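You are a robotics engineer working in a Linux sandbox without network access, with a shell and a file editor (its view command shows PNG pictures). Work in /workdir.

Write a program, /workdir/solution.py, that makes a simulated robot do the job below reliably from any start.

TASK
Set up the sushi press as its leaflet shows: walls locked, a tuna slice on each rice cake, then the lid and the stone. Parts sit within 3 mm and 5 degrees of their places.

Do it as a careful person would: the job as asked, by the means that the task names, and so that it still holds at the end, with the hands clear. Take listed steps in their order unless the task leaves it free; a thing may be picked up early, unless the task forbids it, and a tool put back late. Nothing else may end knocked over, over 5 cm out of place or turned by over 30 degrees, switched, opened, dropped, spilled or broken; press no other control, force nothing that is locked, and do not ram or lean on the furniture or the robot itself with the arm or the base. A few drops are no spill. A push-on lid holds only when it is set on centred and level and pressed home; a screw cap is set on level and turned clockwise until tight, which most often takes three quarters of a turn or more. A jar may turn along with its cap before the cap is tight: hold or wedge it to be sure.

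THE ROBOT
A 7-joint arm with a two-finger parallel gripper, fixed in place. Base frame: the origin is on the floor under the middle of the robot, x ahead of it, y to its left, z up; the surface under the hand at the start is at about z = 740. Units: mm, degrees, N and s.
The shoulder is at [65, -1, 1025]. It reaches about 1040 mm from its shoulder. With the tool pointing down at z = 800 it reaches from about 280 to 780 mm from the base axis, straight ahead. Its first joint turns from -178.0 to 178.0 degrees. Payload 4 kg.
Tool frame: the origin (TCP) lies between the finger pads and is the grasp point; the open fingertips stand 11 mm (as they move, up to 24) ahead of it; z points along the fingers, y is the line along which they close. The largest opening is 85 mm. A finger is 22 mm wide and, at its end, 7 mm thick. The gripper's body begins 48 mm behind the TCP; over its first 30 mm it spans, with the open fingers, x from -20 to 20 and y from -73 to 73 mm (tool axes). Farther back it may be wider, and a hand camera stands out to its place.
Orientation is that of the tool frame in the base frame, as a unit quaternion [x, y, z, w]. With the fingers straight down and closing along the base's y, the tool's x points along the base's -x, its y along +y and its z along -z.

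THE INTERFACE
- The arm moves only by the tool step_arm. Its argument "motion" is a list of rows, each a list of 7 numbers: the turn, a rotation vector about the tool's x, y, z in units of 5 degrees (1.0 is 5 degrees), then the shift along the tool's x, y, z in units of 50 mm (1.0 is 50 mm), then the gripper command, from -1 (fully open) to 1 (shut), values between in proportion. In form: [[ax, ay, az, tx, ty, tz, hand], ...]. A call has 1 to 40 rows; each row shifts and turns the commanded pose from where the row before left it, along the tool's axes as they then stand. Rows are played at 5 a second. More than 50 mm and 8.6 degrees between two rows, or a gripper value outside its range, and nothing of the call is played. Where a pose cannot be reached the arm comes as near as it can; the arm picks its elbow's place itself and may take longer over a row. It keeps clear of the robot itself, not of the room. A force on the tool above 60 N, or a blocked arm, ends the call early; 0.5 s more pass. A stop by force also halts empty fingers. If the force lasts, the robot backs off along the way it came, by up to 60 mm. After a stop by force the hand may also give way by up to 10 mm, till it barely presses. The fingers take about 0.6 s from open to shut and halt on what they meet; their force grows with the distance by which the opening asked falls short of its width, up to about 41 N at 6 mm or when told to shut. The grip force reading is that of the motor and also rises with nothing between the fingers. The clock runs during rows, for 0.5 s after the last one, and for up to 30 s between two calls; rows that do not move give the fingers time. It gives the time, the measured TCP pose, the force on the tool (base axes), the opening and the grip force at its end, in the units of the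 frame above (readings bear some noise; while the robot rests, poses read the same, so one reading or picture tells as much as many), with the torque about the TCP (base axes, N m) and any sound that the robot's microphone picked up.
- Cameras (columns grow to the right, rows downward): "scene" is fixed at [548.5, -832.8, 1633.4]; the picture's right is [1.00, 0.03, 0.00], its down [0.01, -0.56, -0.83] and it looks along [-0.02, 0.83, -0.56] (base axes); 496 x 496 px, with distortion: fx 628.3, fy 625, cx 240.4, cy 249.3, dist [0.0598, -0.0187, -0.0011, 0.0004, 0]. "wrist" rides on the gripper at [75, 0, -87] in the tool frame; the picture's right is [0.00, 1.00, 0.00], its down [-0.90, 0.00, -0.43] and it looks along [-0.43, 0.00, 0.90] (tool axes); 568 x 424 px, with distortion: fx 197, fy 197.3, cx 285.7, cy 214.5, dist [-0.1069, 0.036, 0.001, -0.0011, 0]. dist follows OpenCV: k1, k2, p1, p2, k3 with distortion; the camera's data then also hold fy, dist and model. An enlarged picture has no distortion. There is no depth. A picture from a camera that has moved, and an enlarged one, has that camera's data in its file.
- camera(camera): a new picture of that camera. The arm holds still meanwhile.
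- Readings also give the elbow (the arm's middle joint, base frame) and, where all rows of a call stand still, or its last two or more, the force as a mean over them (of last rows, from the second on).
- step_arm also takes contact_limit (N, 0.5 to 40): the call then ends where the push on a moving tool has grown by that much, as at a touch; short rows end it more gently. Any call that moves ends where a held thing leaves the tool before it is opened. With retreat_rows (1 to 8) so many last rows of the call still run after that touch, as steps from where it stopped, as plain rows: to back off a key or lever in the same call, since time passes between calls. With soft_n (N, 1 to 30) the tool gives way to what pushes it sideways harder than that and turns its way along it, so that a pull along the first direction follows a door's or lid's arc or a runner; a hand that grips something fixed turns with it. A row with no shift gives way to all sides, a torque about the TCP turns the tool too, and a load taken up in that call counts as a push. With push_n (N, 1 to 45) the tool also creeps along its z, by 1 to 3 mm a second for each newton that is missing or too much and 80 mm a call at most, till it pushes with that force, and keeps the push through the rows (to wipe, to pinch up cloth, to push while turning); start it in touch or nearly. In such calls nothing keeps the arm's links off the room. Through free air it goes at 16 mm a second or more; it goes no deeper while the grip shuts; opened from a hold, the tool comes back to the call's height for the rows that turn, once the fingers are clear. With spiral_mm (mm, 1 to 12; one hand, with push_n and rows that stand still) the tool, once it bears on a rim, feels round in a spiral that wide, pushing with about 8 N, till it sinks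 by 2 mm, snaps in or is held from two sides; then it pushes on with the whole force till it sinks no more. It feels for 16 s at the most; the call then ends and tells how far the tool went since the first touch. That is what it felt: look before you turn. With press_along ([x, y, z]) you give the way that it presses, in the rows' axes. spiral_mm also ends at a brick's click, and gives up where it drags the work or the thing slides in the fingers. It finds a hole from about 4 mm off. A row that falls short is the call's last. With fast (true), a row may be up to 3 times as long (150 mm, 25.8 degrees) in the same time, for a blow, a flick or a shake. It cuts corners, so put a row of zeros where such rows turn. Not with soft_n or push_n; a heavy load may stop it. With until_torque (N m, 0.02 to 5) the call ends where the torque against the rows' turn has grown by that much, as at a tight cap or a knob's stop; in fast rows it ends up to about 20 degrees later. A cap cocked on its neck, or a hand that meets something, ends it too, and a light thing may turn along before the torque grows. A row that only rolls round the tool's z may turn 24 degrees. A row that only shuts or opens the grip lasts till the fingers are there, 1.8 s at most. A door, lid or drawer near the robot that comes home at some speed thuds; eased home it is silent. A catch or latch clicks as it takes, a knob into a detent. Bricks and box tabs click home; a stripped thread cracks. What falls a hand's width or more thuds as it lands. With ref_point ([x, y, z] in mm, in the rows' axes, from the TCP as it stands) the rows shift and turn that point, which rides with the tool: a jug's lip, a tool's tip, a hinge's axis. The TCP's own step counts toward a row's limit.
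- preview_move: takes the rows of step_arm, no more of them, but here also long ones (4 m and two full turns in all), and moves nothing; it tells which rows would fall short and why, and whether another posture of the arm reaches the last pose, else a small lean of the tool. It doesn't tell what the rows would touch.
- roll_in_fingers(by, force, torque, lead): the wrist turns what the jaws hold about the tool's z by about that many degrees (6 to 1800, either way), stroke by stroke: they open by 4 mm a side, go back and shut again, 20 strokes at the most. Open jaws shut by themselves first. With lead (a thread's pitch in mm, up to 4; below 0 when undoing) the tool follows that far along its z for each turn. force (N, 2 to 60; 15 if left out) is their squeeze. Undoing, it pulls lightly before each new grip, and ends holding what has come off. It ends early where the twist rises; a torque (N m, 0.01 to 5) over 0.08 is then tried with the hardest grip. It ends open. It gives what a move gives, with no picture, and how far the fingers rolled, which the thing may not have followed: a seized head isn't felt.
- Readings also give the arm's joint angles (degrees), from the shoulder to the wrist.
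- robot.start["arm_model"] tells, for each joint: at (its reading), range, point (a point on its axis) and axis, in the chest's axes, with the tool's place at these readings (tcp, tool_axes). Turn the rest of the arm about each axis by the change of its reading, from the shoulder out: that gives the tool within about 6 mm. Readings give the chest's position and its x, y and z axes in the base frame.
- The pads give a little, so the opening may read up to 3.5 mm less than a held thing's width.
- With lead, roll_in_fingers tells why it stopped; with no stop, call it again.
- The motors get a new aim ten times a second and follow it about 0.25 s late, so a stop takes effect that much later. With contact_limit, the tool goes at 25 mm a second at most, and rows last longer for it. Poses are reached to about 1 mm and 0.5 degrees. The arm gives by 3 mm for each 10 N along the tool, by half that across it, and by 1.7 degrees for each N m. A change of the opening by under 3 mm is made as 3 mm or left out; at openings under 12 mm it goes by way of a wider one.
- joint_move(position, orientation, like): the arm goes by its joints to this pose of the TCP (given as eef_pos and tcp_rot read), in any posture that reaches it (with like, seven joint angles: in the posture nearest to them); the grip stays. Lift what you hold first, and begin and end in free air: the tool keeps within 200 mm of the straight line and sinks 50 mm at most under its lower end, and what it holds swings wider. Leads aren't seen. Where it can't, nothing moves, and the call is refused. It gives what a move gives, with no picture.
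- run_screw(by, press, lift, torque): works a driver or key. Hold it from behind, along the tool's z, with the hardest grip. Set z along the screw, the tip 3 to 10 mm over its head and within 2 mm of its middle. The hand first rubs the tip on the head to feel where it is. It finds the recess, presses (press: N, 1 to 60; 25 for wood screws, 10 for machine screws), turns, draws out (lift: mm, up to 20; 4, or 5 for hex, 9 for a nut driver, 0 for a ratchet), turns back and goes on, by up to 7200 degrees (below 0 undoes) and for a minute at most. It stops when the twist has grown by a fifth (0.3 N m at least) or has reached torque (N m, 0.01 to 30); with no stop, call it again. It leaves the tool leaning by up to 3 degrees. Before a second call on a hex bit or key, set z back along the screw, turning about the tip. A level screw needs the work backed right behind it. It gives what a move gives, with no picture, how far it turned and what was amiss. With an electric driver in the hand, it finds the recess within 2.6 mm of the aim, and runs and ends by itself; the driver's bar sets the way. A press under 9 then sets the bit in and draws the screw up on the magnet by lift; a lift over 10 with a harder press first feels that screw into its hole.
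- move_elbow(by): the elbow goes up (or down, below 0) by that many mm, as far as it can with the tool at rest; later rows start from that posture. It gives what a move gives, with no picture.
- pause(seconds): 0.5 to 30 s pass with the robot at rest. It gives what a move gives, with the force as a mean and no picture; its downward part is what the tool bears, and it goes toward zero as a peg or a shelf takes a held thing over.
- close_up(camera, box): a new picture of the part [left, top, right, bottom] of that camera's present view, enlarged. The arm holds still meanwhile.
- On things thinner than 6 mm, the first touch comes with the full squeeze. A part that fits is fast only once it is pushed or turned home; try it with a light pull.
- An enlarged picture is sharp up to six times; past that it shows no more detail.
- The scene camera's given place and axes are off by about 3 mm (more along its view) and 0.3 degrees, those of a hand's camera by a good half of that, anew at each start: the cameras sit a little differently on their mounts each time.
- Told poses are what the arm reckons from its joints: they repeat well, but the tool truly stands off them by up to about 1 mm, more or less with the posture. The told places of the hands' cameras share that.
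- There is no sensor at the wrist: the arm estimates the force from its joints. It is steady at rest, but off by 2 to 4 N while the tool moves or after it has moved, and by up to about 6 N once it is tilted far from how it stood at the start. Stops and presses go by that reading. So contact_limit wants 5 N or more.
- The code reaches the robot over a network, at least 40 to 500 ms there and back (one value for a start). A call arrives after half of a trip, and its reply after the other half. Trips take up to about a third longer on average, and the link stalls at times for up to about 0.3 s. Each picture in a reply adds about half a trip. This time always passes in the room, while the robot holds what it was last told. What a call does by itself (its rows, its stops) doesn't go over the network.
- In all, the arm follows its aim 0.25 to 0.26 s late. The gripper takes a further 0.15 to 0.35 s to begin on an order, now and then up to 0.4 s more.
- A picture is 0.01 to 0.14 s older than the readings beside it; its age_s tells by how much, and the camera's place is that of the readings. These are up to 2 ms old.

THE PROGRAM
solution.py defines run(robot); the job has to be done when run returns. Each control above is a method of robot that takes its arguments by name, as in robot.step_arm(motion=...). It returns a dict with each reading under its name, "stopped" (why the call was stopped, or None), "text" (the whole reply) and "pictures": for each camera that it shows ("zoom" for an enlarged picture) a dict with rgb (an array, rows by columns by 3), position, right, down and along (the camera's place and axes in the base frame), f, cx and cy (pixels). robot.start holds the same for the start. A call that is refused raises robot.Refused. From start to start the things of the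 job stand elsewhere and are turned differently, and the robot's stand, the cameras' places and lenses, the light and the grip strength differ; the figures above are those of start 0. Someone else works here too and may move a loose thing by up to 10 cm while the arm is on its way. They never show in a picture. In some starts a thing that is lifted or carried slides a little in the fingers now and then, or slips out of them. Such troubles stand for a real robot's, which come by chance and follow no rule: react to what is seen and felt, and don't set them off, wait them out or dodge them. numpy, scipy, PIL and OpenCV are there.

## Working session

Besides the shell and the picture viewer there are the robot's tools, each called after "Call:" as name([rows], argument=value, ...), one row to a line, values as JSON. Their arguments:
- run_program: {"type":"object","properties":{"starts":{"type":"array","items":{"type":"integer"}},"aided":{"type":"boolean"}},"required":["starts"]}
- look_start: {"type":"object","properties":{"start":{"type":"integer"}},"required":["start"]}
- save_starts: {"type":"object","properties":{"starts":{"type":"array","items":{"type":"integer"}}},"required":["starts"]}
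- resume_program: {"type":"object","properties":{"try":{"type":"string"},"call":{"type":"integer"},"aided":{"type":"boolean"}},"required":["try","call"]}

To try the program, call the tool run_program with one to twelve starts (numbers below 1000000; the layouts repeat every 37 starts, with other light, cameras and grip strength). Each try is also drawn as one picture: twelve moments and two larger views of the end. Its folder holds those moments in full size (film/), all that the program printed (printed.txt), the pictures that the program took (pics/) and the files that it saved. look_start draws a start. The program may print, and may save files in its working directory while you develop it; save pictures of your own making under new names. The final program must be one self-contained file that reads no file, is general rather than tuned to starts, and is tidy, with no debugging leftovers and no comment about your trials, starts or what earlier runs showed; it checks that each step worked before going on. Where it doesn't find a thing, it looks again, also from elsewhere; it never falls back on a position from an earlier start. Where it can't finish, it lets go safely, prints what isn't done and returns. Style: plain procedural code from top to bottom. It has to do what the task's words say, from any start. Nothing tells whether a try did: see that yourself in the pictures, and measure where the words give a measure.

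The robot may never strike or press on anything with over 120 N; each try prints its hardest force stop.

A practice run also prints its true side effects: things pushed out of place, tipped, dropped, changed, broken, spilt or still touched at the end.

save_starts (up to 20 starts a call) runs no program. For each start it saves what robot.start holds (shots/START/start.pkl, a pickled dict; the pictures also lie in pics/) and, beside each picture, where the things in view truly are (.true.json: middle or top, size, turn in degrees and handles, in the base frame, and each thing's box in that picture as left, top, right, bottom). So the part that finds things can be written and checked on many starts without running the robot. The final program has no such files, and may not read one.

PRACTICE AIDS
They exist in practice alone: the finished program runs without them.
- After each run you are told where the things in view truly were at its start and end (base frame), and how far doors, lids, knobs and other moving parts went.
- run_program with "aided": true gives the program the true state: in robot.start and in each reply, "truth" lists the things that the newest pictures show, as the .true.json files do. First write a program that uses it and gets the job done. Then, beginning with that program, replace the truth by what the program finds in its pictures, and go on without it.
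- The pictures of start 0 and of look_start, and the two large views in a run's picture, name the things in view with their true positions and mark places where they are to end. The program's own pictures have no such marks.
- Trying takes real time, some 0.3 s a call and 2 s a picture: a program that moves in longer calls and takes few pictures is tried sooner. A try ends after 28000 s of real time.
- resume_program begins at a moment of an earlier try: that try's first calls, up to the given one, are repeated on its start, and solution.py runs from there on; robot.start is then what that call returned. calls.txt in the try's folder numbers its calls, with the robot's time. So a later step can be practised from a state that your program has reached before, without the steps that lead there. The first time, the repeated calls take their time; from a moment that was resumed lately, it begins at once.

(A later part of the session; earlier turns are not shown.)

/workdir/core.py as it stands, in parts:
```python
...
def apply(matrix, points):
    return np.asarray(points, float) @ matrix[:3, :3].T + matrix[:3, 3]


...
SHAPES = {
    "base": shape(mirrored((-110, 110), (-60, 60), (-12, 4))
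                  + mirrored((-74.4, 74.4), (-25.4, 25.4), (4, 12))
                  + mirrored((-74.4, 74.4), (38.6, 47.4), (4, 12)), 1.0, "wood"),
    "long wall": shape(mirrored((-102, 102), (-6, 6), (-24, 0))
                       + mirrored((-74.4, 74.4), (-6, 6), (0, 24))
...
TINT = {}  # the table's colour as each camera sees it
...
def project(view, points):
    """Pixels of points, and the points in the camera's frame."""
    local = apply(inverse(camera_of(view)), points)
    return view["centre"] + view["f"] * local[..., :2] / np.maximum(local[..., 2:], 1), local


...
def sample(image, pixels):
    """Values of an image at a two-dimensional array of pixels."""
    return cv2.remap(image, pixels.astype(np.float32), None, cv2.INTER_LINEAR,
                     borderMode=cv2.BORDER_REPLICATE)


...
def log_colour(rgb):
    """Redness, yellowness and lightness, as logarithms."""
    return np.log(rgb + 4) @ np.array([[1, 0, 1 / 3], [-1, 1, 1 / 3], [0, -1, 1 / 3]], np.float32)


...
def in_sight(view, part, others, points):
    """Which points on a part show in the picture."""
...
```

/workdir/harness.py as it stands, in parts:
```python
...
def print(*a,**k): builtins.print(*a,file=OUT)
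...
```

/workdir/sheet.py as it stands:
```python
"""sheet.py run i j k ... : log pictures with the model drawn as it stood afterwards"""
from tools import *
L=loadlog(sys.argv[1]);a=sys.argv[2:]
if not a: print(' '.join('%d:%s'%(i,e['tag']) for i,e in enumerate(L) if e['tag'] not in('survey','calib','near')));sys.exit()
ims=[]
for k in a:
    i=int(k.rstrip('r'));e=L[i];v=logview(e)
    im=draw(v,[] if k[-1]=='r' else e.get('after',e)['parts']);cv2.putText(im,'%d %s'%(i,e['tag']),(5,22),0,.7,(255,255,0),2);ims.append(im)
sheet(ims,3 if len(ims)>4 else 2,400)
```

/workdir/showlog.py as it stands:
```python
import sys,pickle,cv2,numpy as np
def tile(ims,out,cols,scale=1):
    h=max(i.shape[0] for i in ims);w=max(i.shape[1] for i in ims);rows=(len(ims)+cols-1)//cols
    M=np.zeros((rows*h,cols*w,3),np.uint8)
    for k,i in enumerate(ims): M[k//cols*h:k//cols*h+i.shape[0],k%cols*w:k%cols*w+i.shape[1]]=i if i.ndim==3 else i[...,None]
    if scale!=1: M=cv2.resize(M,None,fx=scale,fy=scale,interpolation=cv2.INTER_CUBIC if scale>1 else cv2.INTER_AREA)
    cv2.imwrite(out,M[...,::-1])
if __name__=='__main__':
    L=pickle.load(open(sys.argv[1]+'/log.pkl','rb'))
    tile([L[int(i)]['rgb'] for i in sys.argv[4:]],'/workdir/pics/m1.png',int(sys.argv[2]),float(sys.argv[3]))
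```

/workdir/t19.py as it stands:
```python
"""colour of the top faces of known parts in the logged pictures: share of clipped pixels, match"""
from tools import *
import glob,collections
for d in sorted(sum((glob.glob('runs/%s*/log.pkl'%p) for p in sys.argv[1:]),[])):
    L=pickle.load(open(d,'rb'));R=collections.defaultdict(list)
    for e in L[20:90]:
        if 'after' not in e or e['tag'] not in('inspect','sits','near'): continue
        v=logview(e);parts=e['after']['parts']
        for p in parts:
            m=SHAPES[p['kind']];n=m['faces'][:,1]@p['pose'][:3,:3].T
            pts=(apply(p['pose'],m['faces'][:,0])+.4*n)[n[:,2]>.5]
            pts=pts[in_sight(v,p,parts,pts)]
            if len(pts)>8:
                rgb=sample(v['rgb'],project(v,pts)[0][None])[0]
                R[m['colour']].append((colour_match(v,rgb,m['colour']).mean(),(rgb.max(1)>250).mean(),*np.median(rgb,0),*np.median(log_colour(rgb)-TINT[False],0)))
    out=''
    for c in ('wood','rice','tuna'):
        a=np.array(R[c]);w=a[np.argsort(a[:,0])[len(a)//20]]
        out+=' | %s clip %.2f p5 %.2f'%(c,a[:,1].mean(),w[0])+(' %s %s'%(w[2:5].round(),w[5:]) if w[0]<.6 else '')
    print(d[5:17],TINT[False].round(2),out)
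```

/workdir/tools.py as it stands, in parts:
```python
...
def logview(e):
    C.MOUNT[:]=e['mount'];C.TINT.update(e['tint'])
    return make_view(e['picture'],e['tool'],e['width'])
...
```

```bash
cd /workdir && cat src/e_arm.py src/f_plan.py
```

```text
# ---------------------------------------------------------------- the arm

SHOULDER = np.array([60.0, 0.0, 1025.0])
UPPER_ARM, FOREARM, HAND = 420.8, 314.4, 309.5
STRETCH = 729.0  # the farthest that the wrist is asked to go from the shoulder
BEND = 111.0  # the most that the wrist is asked to bend
BACK = pose(-45 * EZ)  # from a grip to the pose from which it is approached
DOWN = np.diag([1.0, -1.0, -1.0])  # fingers down, the camera on the far side
SIGHT = np.array([-0.43, 0, 0.9])  # where the hand's camera looks, in the tool frame
ARM = {}  # the robot, its last readings and the opening asked of it


class Setback(Exception):
    """A step went wrong in a way that calls for a new look and another try."""


class Slip(Setback):
    """The hand has stopped feeling what it held."""


class GiveUp(Exception):
    """The job can't be finished."""


def tool_pose(readings=None):
    readings = readings or ARM["readings"]
    return pose(readings["eef_pos"], Rotation.from_quat(readings["tcp_rot"]).as_matrix())


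def wrist_of(tool):
    return tool[:3, 3] - HAND * tool[:3, 2] - SHOULDER


def joints_for(tool):
    """The joint angles that give a pose with the elbow up."""
    wrist = wrist_of(tool)
    span = np.linalg.norm(wrist)
    rise, dip = (np.degrees(np.arccos(min(1, (a ** 2 + span ** 2 - b ** 2) / (2 * a * span))))
                 for a, b in ((UPPER_ARM, FOREARM), (FOREARM, UPPER_ARM)))
    pitch = np.degrees(np.arccos(wrist[2] / span))
    hand = (turn(EZ, heading(wrist)) @ turn(EY, pitch + dip)).T @ tool[:3, :3] @ turn(EZ, 180)
    bend = np.degrees(np.arccos(np.clip(hand[2, 2], -1, 1)))
    roll = heading([hand[0, 0] + hand[1, 1], hand[1, 0] - hand[0, 1]])
    swivel = heading(hand[:, 2])
    if abs(swivel) > 100:
        swivel, bend = wrapped(swivel + 180), -bend
    return np.array([heading(wrist), pitch - rise, 0, rise + dip, -swivel, bend,
                     wrapped(swivel - roll)])


def reachable(tool):
    """Whether the arm takes this pose with some room left in every joint."""
    wrist = wrist_of(tool)
    return (270 < np.linalg.norm(wrist) <= STRETCH + 0.5 and np.hypot(*wrist[:2]) > 190
            and (abs(joints_for(tool)[5:]) < [BEND + 0.5, 160]).all())


def overreach(place, ways):
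    """How far the arm is overstretched or its wrist overbent, with the fingers along these ways."""
    wrists = place - HAND * ways - SHOULDER
    spans = np.linalg.norm(wrists, axis=1)
    pitch = np.arccos(wrists[:, 2] / spans) + np.arccos(np.clip(
        (FOREARM ** 2 + spans ** 2 - UPPER_ARM ** 2) / (2 * FOREARM * spans), -1, 1))
    forearms = np.c_[np.sin(pitch)[:, None] * unit(wrists[:, :2]), np.cos(pitch)]
    bends = np.degrees(np.arccos(np.clip((forearms * ways).sum(1), -1, 1)))
    return np.maximum(spans - STRETCH, 0) + np.maximum(bends - BEND, 0)


def leaned(tool):
    """The pose, leaned outward about its TCP as far as the arm's reach asks for."""
    if not overreach(tool[:3, 3], tool[None, :3, 2])[0]:
        return tool
    leans = np.arange(0, 60, 0.25)[:, None] * (turn(EZ, heading(tool[:3, 3] - SHOULDER)) @ -EY)
    ways = Rotation.from_rotvec(np.radians(leans)).apply(tool[:3, 2])
    return nudged(tool, np.r_[leans[overreach(tool[:3, 3], ways).argmin()], 0, 0, 0])


def to_polar(tool):
    """Bearing, range and height of a pose, its lean (two angles) and its twist."""
    offset = tool[:3, 3] - SHOULDER
    axes = turn(EZ, -heading(offset)) @ tool[:3, :3]
    lean = unit(np.cross(-EZ, axes[:, 2])) * np.arccos(np.clip(-axes[2, 2], -1, 1))
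    twist = heading(Rotation.from_rotvec(-lean).apply(axes[:, 0]))
    return np.r_[heading(offset), np.hypot(*offset[:2]), tool[2, 3], np.degrees(lean[:2]), twist]


def from_polar(polar):
    bearing = turn(EZ, polar[0])
    lean = Rotation.from_rotvec(np.radians([polar[3], polar[4], 0])).as_matrix()
    return pose(bearing @ [polar[1], 0, polar[2]] + SHOULDER * [1, 1, 0],
                bearing @ lean @ turn(EZ, polar[5]) @ DOWN)


def straight(start, end, step, turn_step=5):
    """Poses along the straight way, at most a step apart."""
    change = np.r_[turn_between(start, end), end[:3, 3] - start[:3, 3]]
    count = 1 + int(max(np.linalg.norm(change[3:]) / step, np.linalg.norm(change[:3]) / turn_step))
    return [nudged(start, change * (k + 1) / count) for k in range(count)]


def arc(start, end):
    """Poses that sweep round the robot, start and end gently, and don't wind up the wrist."""
    a, b = to_polar(start), to_polar(end)
    knots = [from_polar(a + (b - a) * t) for t in np.linspace(0, 1, 5)]
    count = 1 + int(sum(max(np.linalg.norm(q[:3, 3] - p[:3, 3]) / 33,
                            np.linalg.norm(turn_between(p, q)) / 6)
                        for p, q in zip(knots, knots[1:])))
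    times = np.arange(count + 1) / count
    return [from_polar(a + (b - a) * t) for t in times - np.sin(2 * np.pi * times) / 22]


def rows_for(path):
    """The rows of step_arm that lead the tool along these poses."""
    rows, last = [], tool_pose()
    for goal in path:
        for here in straight(last, leaned(goal), 49, 8.4):
            step = inverse(last) @ here
            rows.append(np.r_[turn_between(np.eye(4), step) / 5, step[:3, 3] / 50,
                              1 - ARM["opening"] / 42.5].tolist())
            last = here
    return rows


def falls_short(path):
    """Whether the arm, from its present posture, would be unable to follow these poses."""
    while len(rows_for(path)) > 40:
        path = path[:-1]
    text = ARM["robot"].preview_move(motion=rows_for(path))["text"]
    return any(float(mm) > 4 or float(angle) > 3
               for mm, angle in re.findall(r"short by ([\d.]+) mm and ([\d.]+) degrees", text))


def go_by_joints(goal):
    """Takes the arm to a pose in free air and to its elbow-up posture there, if it can."""
    try:
        ARM["readings"] = ARM["robot"].joint_move(
            position=goal[:3, 3].tolist(), like=joints_for(goal).tolist(),
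            orientation=Rotation.from_matrix(goal[:3, :3]).as_quat().tolist())
    except ARM["robot"].Refused as reason:
        print("The arm keeps its posture:", reason)


def play(path, **options):
    """Sends the tool along these poses. Gives why it was stopped, or None."""
    joints = ARM["readings"]["joint angles"]
    if joints[1] > 80 and abs(joints[2]) > 35:  # the elbow has swung out and hangs low
        ARM["readings"] = ARM["robot"].move_elbow(by=200)
    rows = rows_for(path)
    for first in range(0, len(rows), 40):
        ARM["readings"] = ARM["robot"].step_arm(motion=rows[first:first + 40], **options)
        stopped = ARM["readings"]["stopped"]
        if stopped and "left the tool" in stopped:
            raise Slip(stopped)
        if stopped:
            return stopped
    return None


def follow(path):
    """Moves through free air."""
    stopped = play(path)
    if stopped:
        raise Setback(stopped)


def settle(goal, within_mm=0.35):
    """Goes straight to a pose nearby and works off what is left."""
    for _ in range(4):
        here = tool_pose()
        if (np.linalg.norm(here[:3, 3] - goal[:3, 3]) < within_mm
                and np.linalg.norm(turn_between(here, leaned(goal))) < 0.7 * within_mm):
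            return
        follow(straight(here, goal, 15))
    if (np.linalg.norm(tool_pose()[:3, 3] - goal[:3, 3]) > 3
            or np.linalg.norm(turn_between(tool_pose(), leaned(goal))) > 2):
        raise Setback("the arm doesn't get to its pose")


def feel_to(goal, force):
    """Goes straight to a pose or to a touch. Gives how far short of the pose it ended."""
    way = unit(goal[:3, 3] - tool_pose()[:3, 3])
    play(straight(tool_pose(), goal, 5), contact_limit=force)
    return (goal[:3, 3] - tool_pose()[:3, 3]) @ way


def set_opening(width):
    """Drives the fingers to an opening. Gives the opening that results."""
    ARM["opening"] = float(np.clip(width, 0, 85))
    ARM["readings"] = ARM["robot"].step_arm(motion=[[0] * 6 + [1 - ARM["opening"] / 42.5]])
    return ARM["readings"]["gripper_width"]


def snap(points=None):
    """An enlarged picture of these points, or of all that lies ahead of the fingers."""
    first, tool = ARM["robot"].start, tool_pose()
    picture = first["pictures"]["wrist"]
    size = np.array(picture["rgb"].shape[1::-1])
    low, high = size * [0.19, 0], size * [0.81, 0.63]
    if points is not None:
        camera = inverse(tool_pose(first)) @ told_camera(picture)
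        local = apply(inverse(tool @ camera), points)
        rays = local[:, :2] / np.maximum(local[:, 2:], 30)
        rays *= 1 + picture["dist"][0] * np.minimum((rays ** 2).sum(1, keepdims=True), 0.8)
        pixels = picture["f"] * rays + [picture["cx"], picture["cy"]]
        low = np.clip(pixels.min(0) - 14, 0, size - 80)
        high = np.clip(pixels.max(0) + 14, low + 80, size)
    reply = ARM["robot"].close_up(camera="wrist", box=[int(v) for v in (*low, *high)])
    return make_view(reply["pictures"]["zoom"], tool, ARM["readings"]["gripper_width"])

# ---------------------------------------------------------------- choosing grips and ways

# The parts as last seen, the outline of the robot and of all places where parts were (extent,
# with its sides as the fence), the tool's poses where the present step went wrong, and what
# the survey adds about the table.
WORK = {}
FOOD = ("rice cake", "tuna slice")
BOARD = 8.0  # the height allowed for whatever flat thing covers the table
# Where a part may be held: closing axis, middle and half sizes of the piece between the pads,
# and offsets along the part.
HOLDS = {
    "long wall": [(k, (0, 0, 0), (102, 6, 24), (0, -20, 20, -42, 42, -62, 62)) for k in (1, 2)],
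    "short wall": [(k, (0, 0, 0), (50, 6, 24), (0, -14, 14, -28, 28)) for k in (1, 2)],
    "lid": [(0, (0, 0, 8), (8, 20, 9), (-48, 48)), (1, (0, 0, -9), (74, 25, 8), (0, -20, 20))],
    "stone": [(k, (0, 0, 0), (37, 23, 22.5), (0, -12, 12)) for k in (0, 1, 2)],
    "rice cake": [(k, (0, 0, 0), (23.5, 23.5, 10), (0,)) for k in (0, 1)],
    "tuna slice": [(k, (0, 0, 0), (23, 23, 5.5), (0,)) for k in (0, 1)],
}


def all_but(part):
    """The known parts without this one, or without the one that it is a planned stand-in for."""
    return [other for other in WORK["parts"] if other is not part.get("of", part)]


def cloud(part):
    model = SHAPES[part["kind"]]
    return apply(part["pose"], np.vstack([model["edges"][:, 0], model["faces"][:, 0]]))


def beyond_fence(spots):
    return (spots @ WORK["fence"][:, :2].T + WORK["fence"][:, 2]).max(-1)


def bare_share(points):
    """How many of these points, as a share, lie over table that has been seen bare."""
    cells = (points[None, :, :2] - WORK["spots"][0, 0]) / CELL
    return sample(WORK["bare"].astype(np.float32), cells).mean()


def whole_hand(width):
    """The hand with its camera and the wrist behind it."""
    return np.vstack([hand_boxes(width), [[(38, -22, -112), (92, 22, -76)],
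                                          [(-42, -42, -HAND - 40), (42, 42, -150)]]])


@functools.cache
def grips(kind):
    """The ways to hold a part: tool poses in the part's frame, widths, and how poor each is."""
    pad = np.array([(x, 0, -z) for x in spread(-11, 11, 3, 0) for z in spread(0, 24, 1, 0)])
    found = []
    for (axis, middle, half, offsets), angle in itertools.product(HOLDS[kind], range(48)):
        across, half = np.eye(3)[axis], np.array(half)
        along = turn(across, 7.5 * angle) @ np.eye(3)[axis - 1]
        axes = np.array([np.cross(across, along), across, along]).T
        face = np.argmax(abs(along) / half)
        for offset, depth in itertools.product(offsets, (22, 16, 13, 10.5, 9, 7.5)):
            short = (half[face] - depth + 11 * abs(axes[face, 0])) / abs(along[face])
            tip = pose(middle + offset * EX - short * along, axes)
            sides = [apply(tip, pad + side * (half[axis] - 0.5) * EY) for side in (1, -1)]
            touched = [points[within(SHAPES[kind]["boxes"], points)] for points in sides]
            area = 3.1 * min(len(points) for points in touched)
            if area > 60:
                lever = np.linalg.norm(np.cross(np.vstack(touched).mean(0), across))
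                cost = 300 / area + (lever / 40) ** 2 + 0.3 * max(depth - 13, 0) * (kind in FOOD)
                found += [(tip @ pose(-fingertip(2 * half[axis]) * EZ, turn(EZ, roll)),
                           2 * half[axis], cost) for roll in (0, 180)]
    return [np.array(column) for column in zip(*found)]


def obstacles(part):
    """Points on all that a hand at this part may meet, the part itself included."""
    points = [cloud(other) for other in all_but(part)]
    foot = cloud(part)[:, 2].min()
    level = TABLE + BOARD if foot < TABLE + 2 else min(foot, TABLE + BOARD)
    covered = WORK["covered"][np.hypot(*(WORK["covered"] - part["pose"][:2, 3]).T) < 170]
    points = np.vstack(points + [cloud(part), np.c_[covered, np.full(len(covered), level)]])
    return points[np.linalg.norm(points - part["pose"][:3, 3], axis=1) < 330]


def clearance(tool, width, opening, points):
    """The least gap between the points and a hand that opens from width to opening.

    The hand must also keep above the table, and near the room that the job's things take up.
    """
    boxes = whole_hand(opening)
    boxes[:4, 1, 2] += fingertip(width) - fingertip(opening)
    hand = apply(tool, corners(boxes))
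    gap = min(hand[:, 2].min() - TABLE,
              (70 + 0.5 * (hand[:, 2] - TABLE) - beyond_fence(hand[:, :2])).min())
    local = apply(inverse(tool), points)
    local = local[(abs(local[:, :2]) < 105).all(1) & (local[:, 2] < 35)][:, None]
    gaps = np.maximum(boxes[:, 0] - local, local - boxes[:, 1]).max(-1)
    return min(gap, (gaps - 5 * (boxes[:, 1, 2] < -40)).min(initial=99))


def room_for_hand(tool, width, points, plays):
    """How far the fingers can open past the width here, and what that lack of room costs."""
    for play_mm in plays:
        if width + play_mm <= 85 and clearance(tool, width, width + play_mm, points) > 0.9:
            return width + play_mm, 12 / play_mm
    tight = clearance(tool, width, width + plays[-1], points)
    return width + plays[-1], 8 - 2 * tight if tight > -1.5 else np.inf


def posture_cost(tool):
    """What it costs the arm to take this pose and the one from which it is approached."""
    taken = [leaned(tool), leaned(tool @ BACK)]
    lean, farther = (np.linalg.norm(turn_between(tool, other)) for other in taken)
    if max(lean, farther - 2) > 6 or not all(reachable(other) for other in taken):
        return np.inf
    mishaps = sum(np.linalg.norm(turn_between(other, tool)) < 18
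                  for other in WORK["mishaps"] if np.hypot(*(other - tool)[:2, 3]) < 60)
    return (max(lean, farther - 2) / 2.5) ** 2 + (to_polar(tool)[5] / 130) ** 4 + 4 * mishaps


def needed_lift(tool, width, opening, points):
    """How far above this pose the hand has to stay to be clear of the points."""
    lift = 0
    while lift < 45:
        gap = clearance(shifted(tool, lift * EZ), width, opening, points)
        if gap > 1:
            break
        lift += 1.2 - gap
    return lift


def best_move(part, goals, steepest, takes):
    """The best grip to take a part to one of the goals, the tool there tilted by steepest at most.

    takes keeps what has been worked out about each grip on the part as it lies.
    """
    frames, widths, costs = grips(part["kind"])
    start = part["pose"] @ frames
    options = []
    for goal in goals:
        end = goal @ frames
        tilts = np.degrees(np.arccos(np.clip([-start[:, 2, 2], -end[:, 2, 2]], -1, 1)))
        over = [np.linalg.norm(tools[:, :3, 3] - HAND * tools[:, :3, 2] - SHOULDER, axis=1)
                - STRETCH for tools in (start, end)]
        aslant = np.degrees(np.arccos(-end[:, 2, :3] @ SIGHT)) - 26
        total = (costs + ((tilts / 22) ** 2 + (np.maximum(over, 0) / 20) ** 2).sum(0)
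                 + (np.maximum(aslant, 0) / 18) ** 2)
        low = np.minimum(*[tools[:, 2, 3] + fingertip(widths) * tools[:, 2, 2]
                           - 11 * abs(tools[:, 2, 0]) for tools in (start, end)])
        usable = (tilts[0] < 62) & (tilts[1] < steepest) & (np.max(over, 0) < 32) & (low > TABLE)
        around = obstacles({"kind": part["kind"], "pose": goal, "of": part.get("of", part)})
        options += [(total[k], k, goal, around) for k in np.nonzero(usable)[0]]
    here, best, tried = obstacles(part), {"cost": np.inf}, 0
    for cost, k, goal, there in sorted(options, key=lambda option: option[0]):
        if cost + 2 > best["cost"] or tried > 150:
            break
        if k not in takes:
            strain = posture_cost(start[k])
            opening, lack = (room_for_hand(start[k], widths[k], here, (18, 12, 8, 5))
                             if strain < np.inf else (0, 0))
            takes[k] = opening, strain + lack, lack
        cost += takes[k][1]
        if cost < best["cost"]:
            cost += posture_cost(goal @ frames[k])
        if cost < best["cost"]:
            tried += 1
            lift = 0
            if part["kind"] in FOOD:  # where the fingers have no room, food drops the last bit
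                lift = needed_lift(goal @ frames[k], widths[k], widths[k] + 6, there)
            goal = shifted(goal, lift * EZ)
            release, lack = room_for_hand(goal @ frames[k], widths[k], there, (12, 6))
            if cost + lack + lift / 20 < best["cost"]:
                best = {"cost": cost + lack + lift / 20, "grip": frames[k], "width": widths[k],
                        "opening": takes[k][0], "lack": takes[k][2], "release": release,
                        "goal": goal, "lift": lift}
    return best if best["cost"] < np.inf else None


def spare_places(part, turns):
    """Sets of poses, with these axes, that put a part on the bare table: one set for each spot."""
    bare, spots = WORK["bare"].astype(np.uint8), WORK["spots"]
    for other in all_but(part):
        outline = np.int32((cloud(other)[:, :2] - spots[0, 0]) / CELL)
        cv2.fillConvexPoly(bare, cv2.convexHull(outline), 0)
    room = CELL * cv2.distanceTransform(bare, cv2.DIST_L2, 3)
    worth = (np.minimum(room, 110) - 0.25 * abs(np.linalg.norm(spots - SHOULDER[:2], axis=-1) - 520)
             - 0.1 * np.linalg.norm(spots - WORK["base"]["pose"][:2, 3], axis=-1))
    worth[(room < 25) | (beyond_fence(spots) > 40)] = -np.inf
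    while worth.max() > -np.inf:
        spot, places = spots.reshape(-1, 2)[worth.argmax()], []
        for axes in turns:
            place = pose([*spot, TABLE + abs(axes[2]) @ SHAPES[part["kind"]]["half"]], axes)
            foot = (cloud({"kind": part["kind"], "pose": place})[None, :, :2] - spots[0, 0]) / CELL
            if sample(room, foot).min() > 12:
                places.append(place)
        worth[np.linalg.norm(spots - spot, axis=-1) < (70 if places else 25)] = -np.inf
        if places:
            yield places


def fall_risk(kind, place):
    """What it costs that a part on its end would not land on the bare table if it fell over."""
    reach = 2 * SHAPES[kind]["half"][0] * (abs(place[2, 0]) > 0.7)
    line = place[:2, 3] + np.linspace(-reach, reach, 21)[:, None] * place[:2, 1]
    return 15 * (1 - bare_share(line))


def all_round(rests):
    return [turn(EZ, yaw) @ rest for rest in rests for yaw in range(0, 360, 30)]


def nearer_upright(place):
    """The ways to lie that follow on this pose: a part is righted by way of standing on its end."""
    return [RESTS[side] for side in
            (["+z"] if max(abs(place[2, 0]), place[2, 2]) > 0.7 else ["+x", "-x"])]


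def plan(part, goals):
    """A move to one of the goals or, if there is none, to a stop on the table on the way there."""
    kind, takes = part["kind"], {}
    steepest = 10 if kind in FOOD else 16 if "wall" in kind else 47
    move = best_move(part, goals, steepest, takes)
    if move:
        return dict(move, in_press=True)
    for rests in (nearer_upright(part["pose"]), [levelled(part["pose"])[:3, :3]]):
        for places in itertools.islice(spare_places(part, all_round(rests)), 3):
            moves = filter(None, (best_move(part, [place], 62, takes) for place in places))
            moves = [dict(move, cost=move["cost"] + fall_risk(kind, move["goal"]))
                     for move in moves]
            ways = []
            for move in sorted(moves, key=lambda move: move["cost"])[:6]:
                there, retakes = {"kind": kind, "pose": move["goal"], "of": part}, {}
                onward = spare_places(there, all_round(nearer_upright(there["pose"])))
                ahead = best_move(there, goals, steepest, retakes)
                cost = ahead["cost"] if ahead else 8 + (
                    best_move(there, next(onward, []), 62, retakes) or {"cost": np.inf})["cost"]
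                ways.append(dict(move, cost=move["cost"] + cost, in_press=False))
            best = min(ways, key=lambda way: way["cost"], default=None)
            if best and best["cost"] < np.inf:
                return best
    return None


def lifted(tool, margin):
    """The pose, raised until the hand and what it holds are so far above all other parts."""
    held, points = WORK["held"], corners(whole_hand(ARM["opening"]))
    if held:
        load = apply(inverse(held["grip"]), corners(SHAPES[held["kind"]]["boxes"]))
        points = np.vstack([points, load])
    tops = [cloud(part)[:, 2].max() for part in WORK["parts"] if part is not held]
    floor = max(tops + [TABLE + 60]) + margin
    return shifted(tool, EZ * max(0, floor - apply(tool, points)[:, 2].min()))


def way_to(goal):
    """Poses that lead up, across above all the parts, and down to the goal."""
    here = tool_pose()
    across = [lifted(tool, 18) for tool in arc(here, goal)]
    up = straight(here, across[0], 22) if across[0][2, 3] > here[2, 3] + 1 else []
    down = straight(across[-1], goal, 22) if across[-1][2, 3] > goal[2, 3] + 1 else []
    return up + across[1:] + down


def aloft(tool):
    """A pose like this one, high up and well within reach."""
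    polar = to_polar(tool)
    polar[1] = np.clip(polar[1], 430, 520)
    return leaned(lifted(from_polar(polar), 170))


def travel(goal):
    """Takes the tool to a pose. A posture that doesn't lead there is changed high up in the air."""
    joints, empty = ARM["readings"]["joint angles"], not WORK["held"]
    if empty and abs(joints[2]) > 25:
        ARM["readings"] = ARM["robot"].move_elbow(by=250)
    path = way_to(goal)
    if (empty and abs(joints[4]) > 110) or falls_short(path):
        follow(way_to(aloft(tool_pose())))
        go_by_joints(aloft(goal))
        path = way_to(goal)
    follow(path)
```

```bash
cd /workdir && export OMP_NUM_THREADS=1 OPENBLAS_NUM_THREADS=1 && cat t10.py harness.py solution_chaos.py && time python3 t19.py 035 036 037 038
```

```text
"""t10.py run first-index... : redo look_near's search offline from logged views"""
from tools import *
import time
def redo(run,i,L,show=True):
    views=[logview(e) for e in L[i:i+4]];e=L[i+3]
    known=[p for p in e['parts'] if 'doubted' not in p]
    C.WORK['parts']=known;C.WORK['base']=[p for p in known if p['kind']=='base'][0]
    centre=[p for p in e['parts'] if 'doubted' in p]
    centre=centre[0]['pose'][:3,3] if centre else C.WORK['base']['pose'][:3,3]
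    t=time.time();grid=gather(views,centre,240,TABLE+120);n=len(known);want=missing()
    take_stock(views,grid,TABLE + np.array([1, 7, 16, 24, 34, 44, 54, 64]),True)
    print(run,i,want,'%.0fs'%(time.time()-t),'missing',missing())
    new=[p for p in C.WORK['parts'] if not any(p is q for q in known)]
    for p in new: print('   ',p['kind'],desc(p['pose']),'s%.2f score %.2f'%(p['support'],p['score']))
    return views,new
if __name__=='__main__':
    run=sys.argv[1];L=loadlog(run);ims=[]
    idx=[int(a) for a in sys.argv[2:]] or [i for i,e in enumerate(L) if e['tag']=='near'][::4]
    for i in idx:
        views,new=redo(run,i,L)
        ims+=[draw(v,C.WORK['parts']) for v in views[1:3]]
    sheet(ims[:12],4,300)
"""dev harness: logs what core does; solution.py = 'from harness import run'"""
import sys,pickle,time,traceback,os; sys.path.insert(0,'/workdir')
import numpy as np,cv2
import core as C
from tools import draw,desc
np.set_printoptions(suppress=True,precision=2,linewidth=200)
LOG=[];N=[0]
OUT=open('log.txt','w',buffering=1)
import builtins
def print(*a,**k): builtins.print(*a,file=OUT)
C.print=lambda *a:(print(*a),builtins.print('[%.0f]'%C.ARM['readings'].get('time',0),str(' '.join(map(str,a)))[:90]))
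def P(*a): print('[%6.1f]'%C.ARM['readings'].get('time',0),*a)
def wrap(name,after=None,before=None):
    f=getattr(C,name)
    def g(*a,**k):
        if before: before(*a,**k)
        t=time.process_time()
        r=f(*a,**k)
        if after: after(r,time.process_time()-t,*a,**k)
        return r
    setattr(C,name,g)
def state(): return dict(parts=[dict(p) for p in C.WORK['parts']],mount=C.MOUNT.copy(),tint=dict(C.TINT))
mv=C.make_view
def make_view(p,t=None,w=None):
    v=mv(p,t,w);v['n']=len(LOG)
    LOG.append(dict(picture={k:x for k,x in p.items()},tool=t,width=w,tag=TAG[0],**state()));VIEWS.append(v);del VIEWS[:-6];return v
VIEWS=[];TAG=['']
C.make_view=make_view
def overlay(tag,k=1,parts=None):
    for v in VIEWS[-k:]:
        LOG[v['n']]['after']=state()
        cv2.imwrite('o%03d_%s.jpg'%(v['n'],tag),draw(v,parts or C.WORK['parts'])[...,::-1],[1,88])
def rel(p):
    T=C.inverse(C.WORK['base']['pose'])@p['pose']
    return 'rel %s rot %s'%(T[:3,3],C.turn_between(np.eye(4),T) if abs(T[0,0])>.99 and T[0,0]>0 else np.r_[np.degrees(T[2,1]),np.degrees(-T[2,0]),C.heading(T[:,0])])
def sup(p,k=1): return C.support(p,VIEWS[-k:],C.WORK['parts'])
def listing(*a,**k):
    for p in C.WORK['parts']:
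        if 'step' not in p: print('      ',p['kind'],desc(p['pose']),'s%.2f'%p.get('support',0))
    P('missing',C.missing())
def tag(n): return lambda *a,**k:TAG.__setitem__(0,n)
wrap('survey',listing,tag('survey'))
wrap('look_near',lambda r,t,c:(P('look_near',c,'cpu %.0f'%t),listing(),overlay('near',4)),tag('near'))
wrap('calibrate',lambda r,t,e:P('mount',C.MOUNT,'base',desc(C.WORK['base']['pose'])),tag('calib'))
wrap('inspect',lambda r,t,p:(P('inspect',p['kind'],r,desc(p['pose']),'s%.2f'%sup(p,2)),overlay('inspect',2)),tag('inspect'))
def plan_after(r,t,p,g):
    if 'of' not in p:
        P('plan',r and r['in_press'],'cpu %.1f'%t,r and 'cost %.1f lack %.1f width %g open %g release %g lift %.1f grip %s from %s to %s'%(r['cost'],r['lack'],r['width'],r['opening'],r['release'],r['lift'],r['grip'][:3,3],C.to_polar(p['pose']@r['grip']).round(),C.to_polar(r['goal']@r['grip']).round()))
wrap('plan',plan_after,lambda p,g:pickle.dump((C.WORK,p,g),open('plan%03d.pkl'%len(LOG),'wb')))
CUR=[None]
def closing(k,w,q):
    p=CUR[0];v=VIEWS[-1];P('  hover',desc(p['pose']),'s%.2f'%sup(p),near(p),'joints',np.round(C.ARM['readings']['joint angles']));overlay('hover')
wrap('close_on',None,closing)
wrap('pick',None,lambda p,*a:(tag('hover')(),CUR.__setitem__(0,p)))
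wrap('put',None,tag('put'))
wrap('still_held',lambda r,t:P('STILL',r))
wrap('way_out',lambda r,t,p:P('WAYOUT',r))
wrap('drag',lambda r,t,p:r and P('DRAG'))
wrap('nudge',None,lambda p:P('NUDGE',rel(p),near(p)))
wrap('set_opening',lambda r,t,w:P('  opening',w,'->',r,C.ARM['readings']['finger_force']))
wrap('feel_to',lambda r,t,g,f:P('  feel short %.2f'%r,'side',(g[:3,3]-C.tool_pose()[:3,3]),'F',C.ARM['readings']['wrist_force'],C.ARM['readings']['stopped'] or ''))
G=[None]
def grip_after(r,t,v):
    p=C.WORK['held'];d=C.inverse(p['grip'])@G[0]
    P('  in hand',r,'s%.2f'%sup(p),near(p),'slid(tool)',C.inverse(p['grip'])[:3,3]-C.inverse(G[0])[:3,3],C.turn_between(C.inverse(G[0]),C.inverse(p['grip'])),'w',C.ARM['readings']['gripper_width'],'f',C.ARM['readings']['finger_force'],'joints',np.round(C.ARM['readings']['joint angles']));overlay('put')
wrap('measure_grip',grip_after,lambda v:G.__setitem__(0,C.WORK['held']['grip']))
wrap('measure_press',lambda r,t,v:P('  press',r,desc(C.WORK['base']['pose']),'s%.2f'%sup(C.WORK['base'],len(v))))
wrap('sits_right',lambda r,t,p,s:(P('SITS',s,p['kind'],r,rel(p),'s%.2f'%sup(p,3),near(p)),overlay('sits',3)),tag('sits'))
wrap('play',lambda r,t,path,**k:r and not k and P('  STOP',r,C.tool_pose()[:3,3]))
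wrap('go_by_joints',lambda r,t,g:P('BYJOINTS',C.to_polar(g).round(),np.round(C.ARM['readings']['joint angles']),C.ARM['readings']['stopped']),lambda g:P('  from',np.round(C.ARM['readings']['joint angles'])))
wrap('falls_short',lambda r,t,p:r and P('  falls short',C.to_polar(p[-1]).round()))
wrap('close_on',lambda r,t,k,w,m:k in C.FOOD and P('  GRIP',k[:4],'%.1f %.1f %.1f'%(C.ARM['opening'],C.ARM['readings']['gripper_width'],C.ARM['readings']['finger_force'])))
LIMIT=[14]
def limit(c):
    LIMIT[0]-=1
    if LIMIT[0]<0: raise C.GiveUp('harness limit')
wrap('look_near',None,limit)
CHAOS=dict(p=0,kinds=None,left=0)
import random
_follow=C.follow
def follow(path):
    h=C.WORK['held']
    if h and len(path)>8 and TAG[0]=='put' and sys._getframe(1).f_code.co_name=='travel' and CHAOS['left']>0 and (not CHAOS['kinds'] or h['kind'] in CHAOS['kinds']) and not CHAOS.get('done')==len(C.open_steps()):
        B=C.inverse(C.WORK['base']['pose'])
        ks=[k for k,t in enumerate(path) if (abs((B@t@C.inverse(h['grip']))[:2,3])<[110,65]).all()]
        ks=ks[:max(2,len(ks)*2//3)] if random.random()<CHAOS.get('press',.6) else list(range(2,min(len(path),10)))
        if ks and random.random()<CHAOS['p']:
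            k=random.choice(ks);CHAOS['left']-=1;CHAOS['done']=len(C.open_steps())
            _follow(path[:k+1]);P('CHAOS drop',h['kind'],(B@C.tool_pose()@C.inverse(h['grip']))[:3,3])
            w=C.ARM['opening'];so(C.ARM['readings']['gripper_width']+8);so(w)
            raise C.Slip('the held thing left the tool')
    return _follow(path)
C.follow=follow;so=C.set_opening
_put=C.put
def put(move):
    h=C.WORK['held']
    if h['kind'] in C.FOOD and move['in_press'] and CHAOS.get('low') and random.random()<CHAOS['low'] and CHAOS.get('done')!=len(C.open_steps()):
        CHAOS['done']=len(C.open_steps());B=C.WORK['base']['pose'];g=C.inverse(B)@move['goal']
        g[2,3]=55+C.SHAPES[h['kind']]['half'][2];g[0,3]+=(-np.sign(g[0,3]) if abs(g[0,3])>9 else random.choice((1,-1)))*random.choice((3.5,3.5,6,10,18))
        T=B@g@h['grip'];C.travel(T);C.settle(T);P('CHAOS drop low',h['kind'],g[:3,3])
        w=C.ARM['opening'];so(C.ARM['readings']['gripper_width']+8);_follow(C.straight(T,C.shifted(T,25*C.EZ),12));so(w)
        raise C.Slip('the held thing left the tool')
    return _put(move)
C.put=put
TRUTH=[None]
def truths(kind):
    from tools import KIND
    T=TRUTH[0] or []
    if isinstance(T,dict): T=T['things']
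    return [(t['centre'],t['yaw'],t['tilt']) for t in T if KIND.get(t['name'])==kind]
def near(p):
    T=truths(p['kind'])
    if not T: return ''
    c,y,t=min(T,key=lambda t:np.linalg.norm(np.array(t[0])-p['pose'][:3,3]))
    return 'TRUE-fit %s yaw %g tilt %g'%((np.array(c)-p['pose'][:3,3]).round(1),y,t)
class Spy:
    def __init__(s,r): s.r=r
    def __getattr__(s,n):
        f=getattr(s.r,n)
        if n!='close_up': return f
        def g(**k):
            r=f(**k);TRUTH[0]=r.get('truth');return r
        return g
def run(robot):
    robot=Spy(robot)
    t=time.time()
    try: C.run(robot)
    except BaseException: traceback.print_exc(file=sys.stdout)
    P('end; open',C.open_steps());import resource;P('end; real %.0f s cpu %.0f s, pictures %d, rss %d MB'%(time.time()-t,time.process_time(),len(LOG),resource.getrusage(0).ru_maxrss/1024))
    pickle.dump(LOG,open('log.pkl','wb'));pickle.dump(C.WORK,open('work.pkl','wb'))
import sys; sys.path.insert(0,'/workdir')
import harness
from harness import run
harness.CHAOS.update(p=.55,left=7,kinds=None);harness.LIMIT[0]=26
035_start101 [0.05 0.1  4.76]  | wood clip 0.00 p5 1.00 | rice clip 0.00 p5 0.95 | tuna clip 0.00 p5 1.00
035_start102 [-0.02  0.09  4.71]  | wood clip 0.00 p5 0.99 | rice clip 0.00 p5 0.98 | tuna clip 0.00 p5 0.73
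035_start103 [0.02 0.09 4.85]  | wood clip 0.00 p5 1.00 | rice clip 0.00 p5 1.00 | tuna clip 0.00 p5 0.84
035_start104 [0.01 0.11 4.94]  | wood clip 0.00 p5 1.00 | rice clip 0.06 p5 0.99 | tuna clip 0.01 p5 0.99
035_start105 [-0.03  0.05  4.68]  | wood clip 0.00 p5 0.99 | rice clip 0.00 p5 1.00 | tuna clip 0.00 p5 0.91
035_start109 [-0.03  0.05  5.  ]  | wood clip 0.01 p5 1.00 | rice clip 0.08 p5 1.00 | tuna clip 0.00 p5 1.00
035_start110 [-0.04 -0.01  5.29]  | wood clip 0.43 p5 0.50 [254. 254. 229.] [0.03 0.11 0.23] | rice clip 0.45 p5 1.00 | tuna clip 0.03 p5 0.99
035_start111 [0.05 0.11 4.96]  | wood clip 0.00 p5 1.00 | rice clip 0.03 p5 0.92 | tuna clip 0.00 p5 0.95
036_start112 [-0.04  0.07  4.87]  | wood clip 0.00 p5 1.00 | rice clip 0.00 p5 0.93 | tuna clip 0.00 p5 0.94
036_start113 [0.04 0.12 4.81]  | wood clip 0.00 p5 1.00 | rice clip 0.00 p5 0.98 | tuna clip 0.00 p5 0.98
036_start114 [0.05 0.1  4.82]  | wood clip 0.00 p5 0.98 | rice clip 0.00 p5 0.94 | tuna clip 0.00 p5 1.00
036_start115 [0.03 0.08 4.97]  | wood clip 0.02 p5 1.00 | rice clip 0.11 p5 1.00 | tuna clip 0.00 p5 1.00
036_start116 [0.03 0.04 5.08]  | wood clip 0.01 p5 1.00 | rice clip 0.13 p5 0.99 | tuna clip 0.00 p5 0.71
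036_start117 [0.05 0.1  4.91]  | wood clip 0.00 p5 1.00 | rice clip 0.03 p5 0.99 | tuna clip 0.00 p5 0.98
037_start118 [-0.    0.07  5.1 ]  | wood clip 0.03 p5 1.00 | rice clip 0.12 p5 1.00 | tuna clip 0.00 p5 1.00
037_start119 [-0.06 -0.07  4.83]  | wood clip 0.00 p5 1.00 | rice clip 0.00 p5 0.99 | tuna clip 0.00 p5 0.97
037_start120 [0.06 0.1  5.21]  | wood clip 0.29 p5 0.87 | rice clip 0.66 p5 1.00 | tuna clip 0.12 p5 0.66
037_start121 [0.03 0.06 5.06]  | wood clip 0.01 p5 1.00 | rice clip 0.15 p5 0.83 | tuna clip 0.02 p5 0.93
037_start122 [0.01 0.07 4.91]  | wood clip 0.00 p5 1.00 | rice clip 0.00 p5 0.88 | tuna clip 0.00 p5 0.84
037_start123 [0.05 0.1  5.  ]  | wood clip 0.00 p5 1.00 | rice clip 0.00 p5 1.00 | tuna clip 0.00 p5 0.86
037_start124 [-0.01 -0.01  5.09]  | wood clip 0.00 p5 1.00 | rice clip 0.03 p5 0.88 | tuna clip 0.00 p5 0.83
038_start125 [0.1  0.15 4.76]  | wood clip 0.00 p5 1.00 | rice clip 0.00 p5 1.00 | tuna clip 0.00 p5 0.96
038_start126 [0.07 0.14 5.27]  | wood clip 0.50 p5 0.80 | rice clip 0.89 p5 0.74 | tuna clip 0.05 p5 0.22 [155. 144. 133.] [-0.03 -0.04 -0.27]
038_start127 [-0.02  0.    4.88]  | wood clip 0.00 p5 1.00 | rice clip 0.00 p5 0.89 | tuna clip 0.00 p5 0.98
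038_start128 [0.05 0.1  5.35]  | wood clip 0.48 p5 0.42 [254. 254. 205.] [-0.05  0.11  0.14] | rice clip 0.98 p5 0.97 | tuna clip 0.07 p5 0.91
038_start129 [-0.02  0.03  5.09]  | wood clip 0.01 p5 1.00 | rice clip 0.52 p5 1.00 | tuna clip 0.00 p5 1.00
real	0m11.144s
user	0m10.024s
sys	0m0.942s
```

```bash
cd /workdir && export OMP_NUM_THREADS=1 OPENBLAS_NUM_THREADS=1 && cat > t20.py <<'EOF'
"""raw colours of clipped pixels by class"""
from tools import *
import glob,collections
for d in sorted(sum((glob.glob('runs/%s*/log.pkl'%p) for p in sys.argv[1:]),[])):
    L=pickle.load(open(d,'rb'));R=collections.defaultdict(list)
    for e in L[12:120]:
        if 'after' not in e or e['tag'] not in('inspect','sits','near'): continue
        v=logview(e);parts=e['after']['parts']
        for p in parts:
            if p.get('support',1)<.8: continue
            m=SHAPES[p['kind']];n=m['faces'][:,1]@p['pose'][:3,:3].T
            pts=(apply(p['pose'],m['faces'][:,0])+.4*n)[n[:,2]>.5]
            pts=pts[in_sight(v,p,parts,pts)]
            if len(pts)>8:
                R[m['colour']].append(sample(v['rgb'],project(v,pts)[0][None])[0])
        # table
        lc=log_colour(v['rgb'][::6,::6]).reshape(-1,3);px=v['rgb'][::6,::6].reshape(-1,3)
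        R['all'].append(px)
    print(d[5:17],TINT[False].round(2))
    for c in ('wood','rice','tuna','grey','all'):
        a=np.vstack(R[c]);b=a[a[:,0]>248]
        if len(b)>20:
            print('   ',c,'%.2f'%(len(b)/len(a)),'G',np.percentile(b[:,1],[5,25,50,75,95]).round(),'B',np.percentile(b[:,2],[5,25,50,75,95]).round(),'G-B',np.percentile(b[:,1]-b[:,2],[2,5,25,50,75,95,98]).round())
EOF
python3 t20.py 035_start110 037_start120 038_start126 038_start128 038_start129 036_start116; python3 sheet.py 038_start128 22 40 95 96 97 98
```

```text
035_start110 [-0.04 -0.01  5.29]
    wood 0.25 G [228. 236. 245. 252. 255.] B [183. 195. 204. 215. 232.] G-B [15. 22. 35. 38. 44. 49. 50.]
    rice 0.44 G [247. 252. 254. 254. 255.] B [235. 243. 251. 254. 255.] G-B [-1. -0.  0.  3.  8. 12. 15.]
    tuna 0.04 G [158. 190. 200. 227. 254.] B [162. 195. 210. 233. 255.] G-B [-10.  -9.  -7.  -6.  -5.  -0.   0.]
    all 0.05 G [225. 237. 247. 253. 255.] B [183. 197. 210. 237. 254.] G-B [-5. -0.  9. 35. 41. 48. 50.]
036_start116 [0.03 0.04 5.08]
    wood 0.01 G [212. 222. 226. 230. 234.] B [163. 181. 185. 188. 191.] G-B [40. 40. 41. 42. 43. 49. 51.]
    rice 0.15 G [236. 239. 242. 245. 248.] B [218. 223. 227. 231. 236.] G-B [ 9. 10. 13. 15. 17. 20. 20.]
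    all 0.01 G [210. 230. 239. 243. 247.] B [175. 191. 224. 230. 238.] G-B [ 2.  3. 12. 15. 22. 46. 49.]
037_start120 [0.06 0.1  5.21]
    wood 0.17 G [207. 217. 227. 235. 247.] B [147. 160. 174. 182. 195.] G-B [48. 49. 52. 54. 58. 62. 63.]
    rice 0.60 G [230. 242. 249. 253. 255.] B [198. 217. 228. 235. 250.] G-B [ 0.  5. 15. 21. 28. 34. 36.]
    tuna 0.13 G [134. 167. 192. 224. 255.] B [120. 151. 175. 207. 255.] G-B [-0.  0. 14. 16. 17. 19. 20.]
    all 0.06 G [206. 223. 235. 245. 254.] B [150. 170. 188. 218. 240.] G-B [ 5.  5. 24. 49. 54. 61. 62.]
038_start126 [0.07 0.14 5.24]
    wood 0.57 G [206. 219. 231. 241. 254.] B [140. 152. 162. 172. 187.] G-B [58. 60. 65. 68. 71. 74. 75.]
    rice 0.92 G [250. 254. 254. 255. 255.] B [211. 232. 242. 248. 254.] G-B [ 0.  1.  6. 13. 22. 41. 45.]
    tuna 0.07 G [129. 165. 219. 254. 255.] B [113. 142. 181. 254. 255.] G-B [-0. -0.  0. 19. 22. 46. 48.]
    all 0.11 G [205. 220. 233. 248. 255.] B [141. 154. 166. 183. 248.] G-B [ 0.  6. 60. 66. 69. 73. 75.]
038_start128 [0.05 0.1  5.35]
    wood 0.40 G [208. 219. 235. 253. 255.] B [145. 158. 171. 189. 212.] G-B [36. 42. 57. 61. 66. 71. 73.]
    rice 0.99 G [253. 254. 254. 255. 255.] B [241. 251. 254. 254. 255.] G-B [-1. -0.  0.  1.  3. 13. 21.]
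    tuna 0.13 G [ 90.  98. 140. 207. 254.] B [ 81.  88. 126. 185. 254.] G-B [ 0.  1. 10. 13. 16. 20. 23.]
    all 0.11 G [208. 225. 242. 254. 255.] B [146. 163. 185. 215. 254.] G-B [-0.  0. 24. 57. 63. 70. 72.]
038_start129 [-0.02  0.03  5.09]
    wood 0.01 G [225. 230. 233. 238. 248.] B [181. 189. 191. 198. 204.] G-B [39. 40. 41. 42. 43. 46. 49.]
    rice 0.37 G [244. 249. 254. 255. 255.] B [228. 234. 242. 253. 255.] G-B [-0. -0.  2. 11. 14. 19. 21.]
    all 0.01 G [231. 247. 254. 255. 255.] B [189. 231. 243. 254. 255.] G-B [-0. -0.  0. 10. 16. 42. 44.]
```

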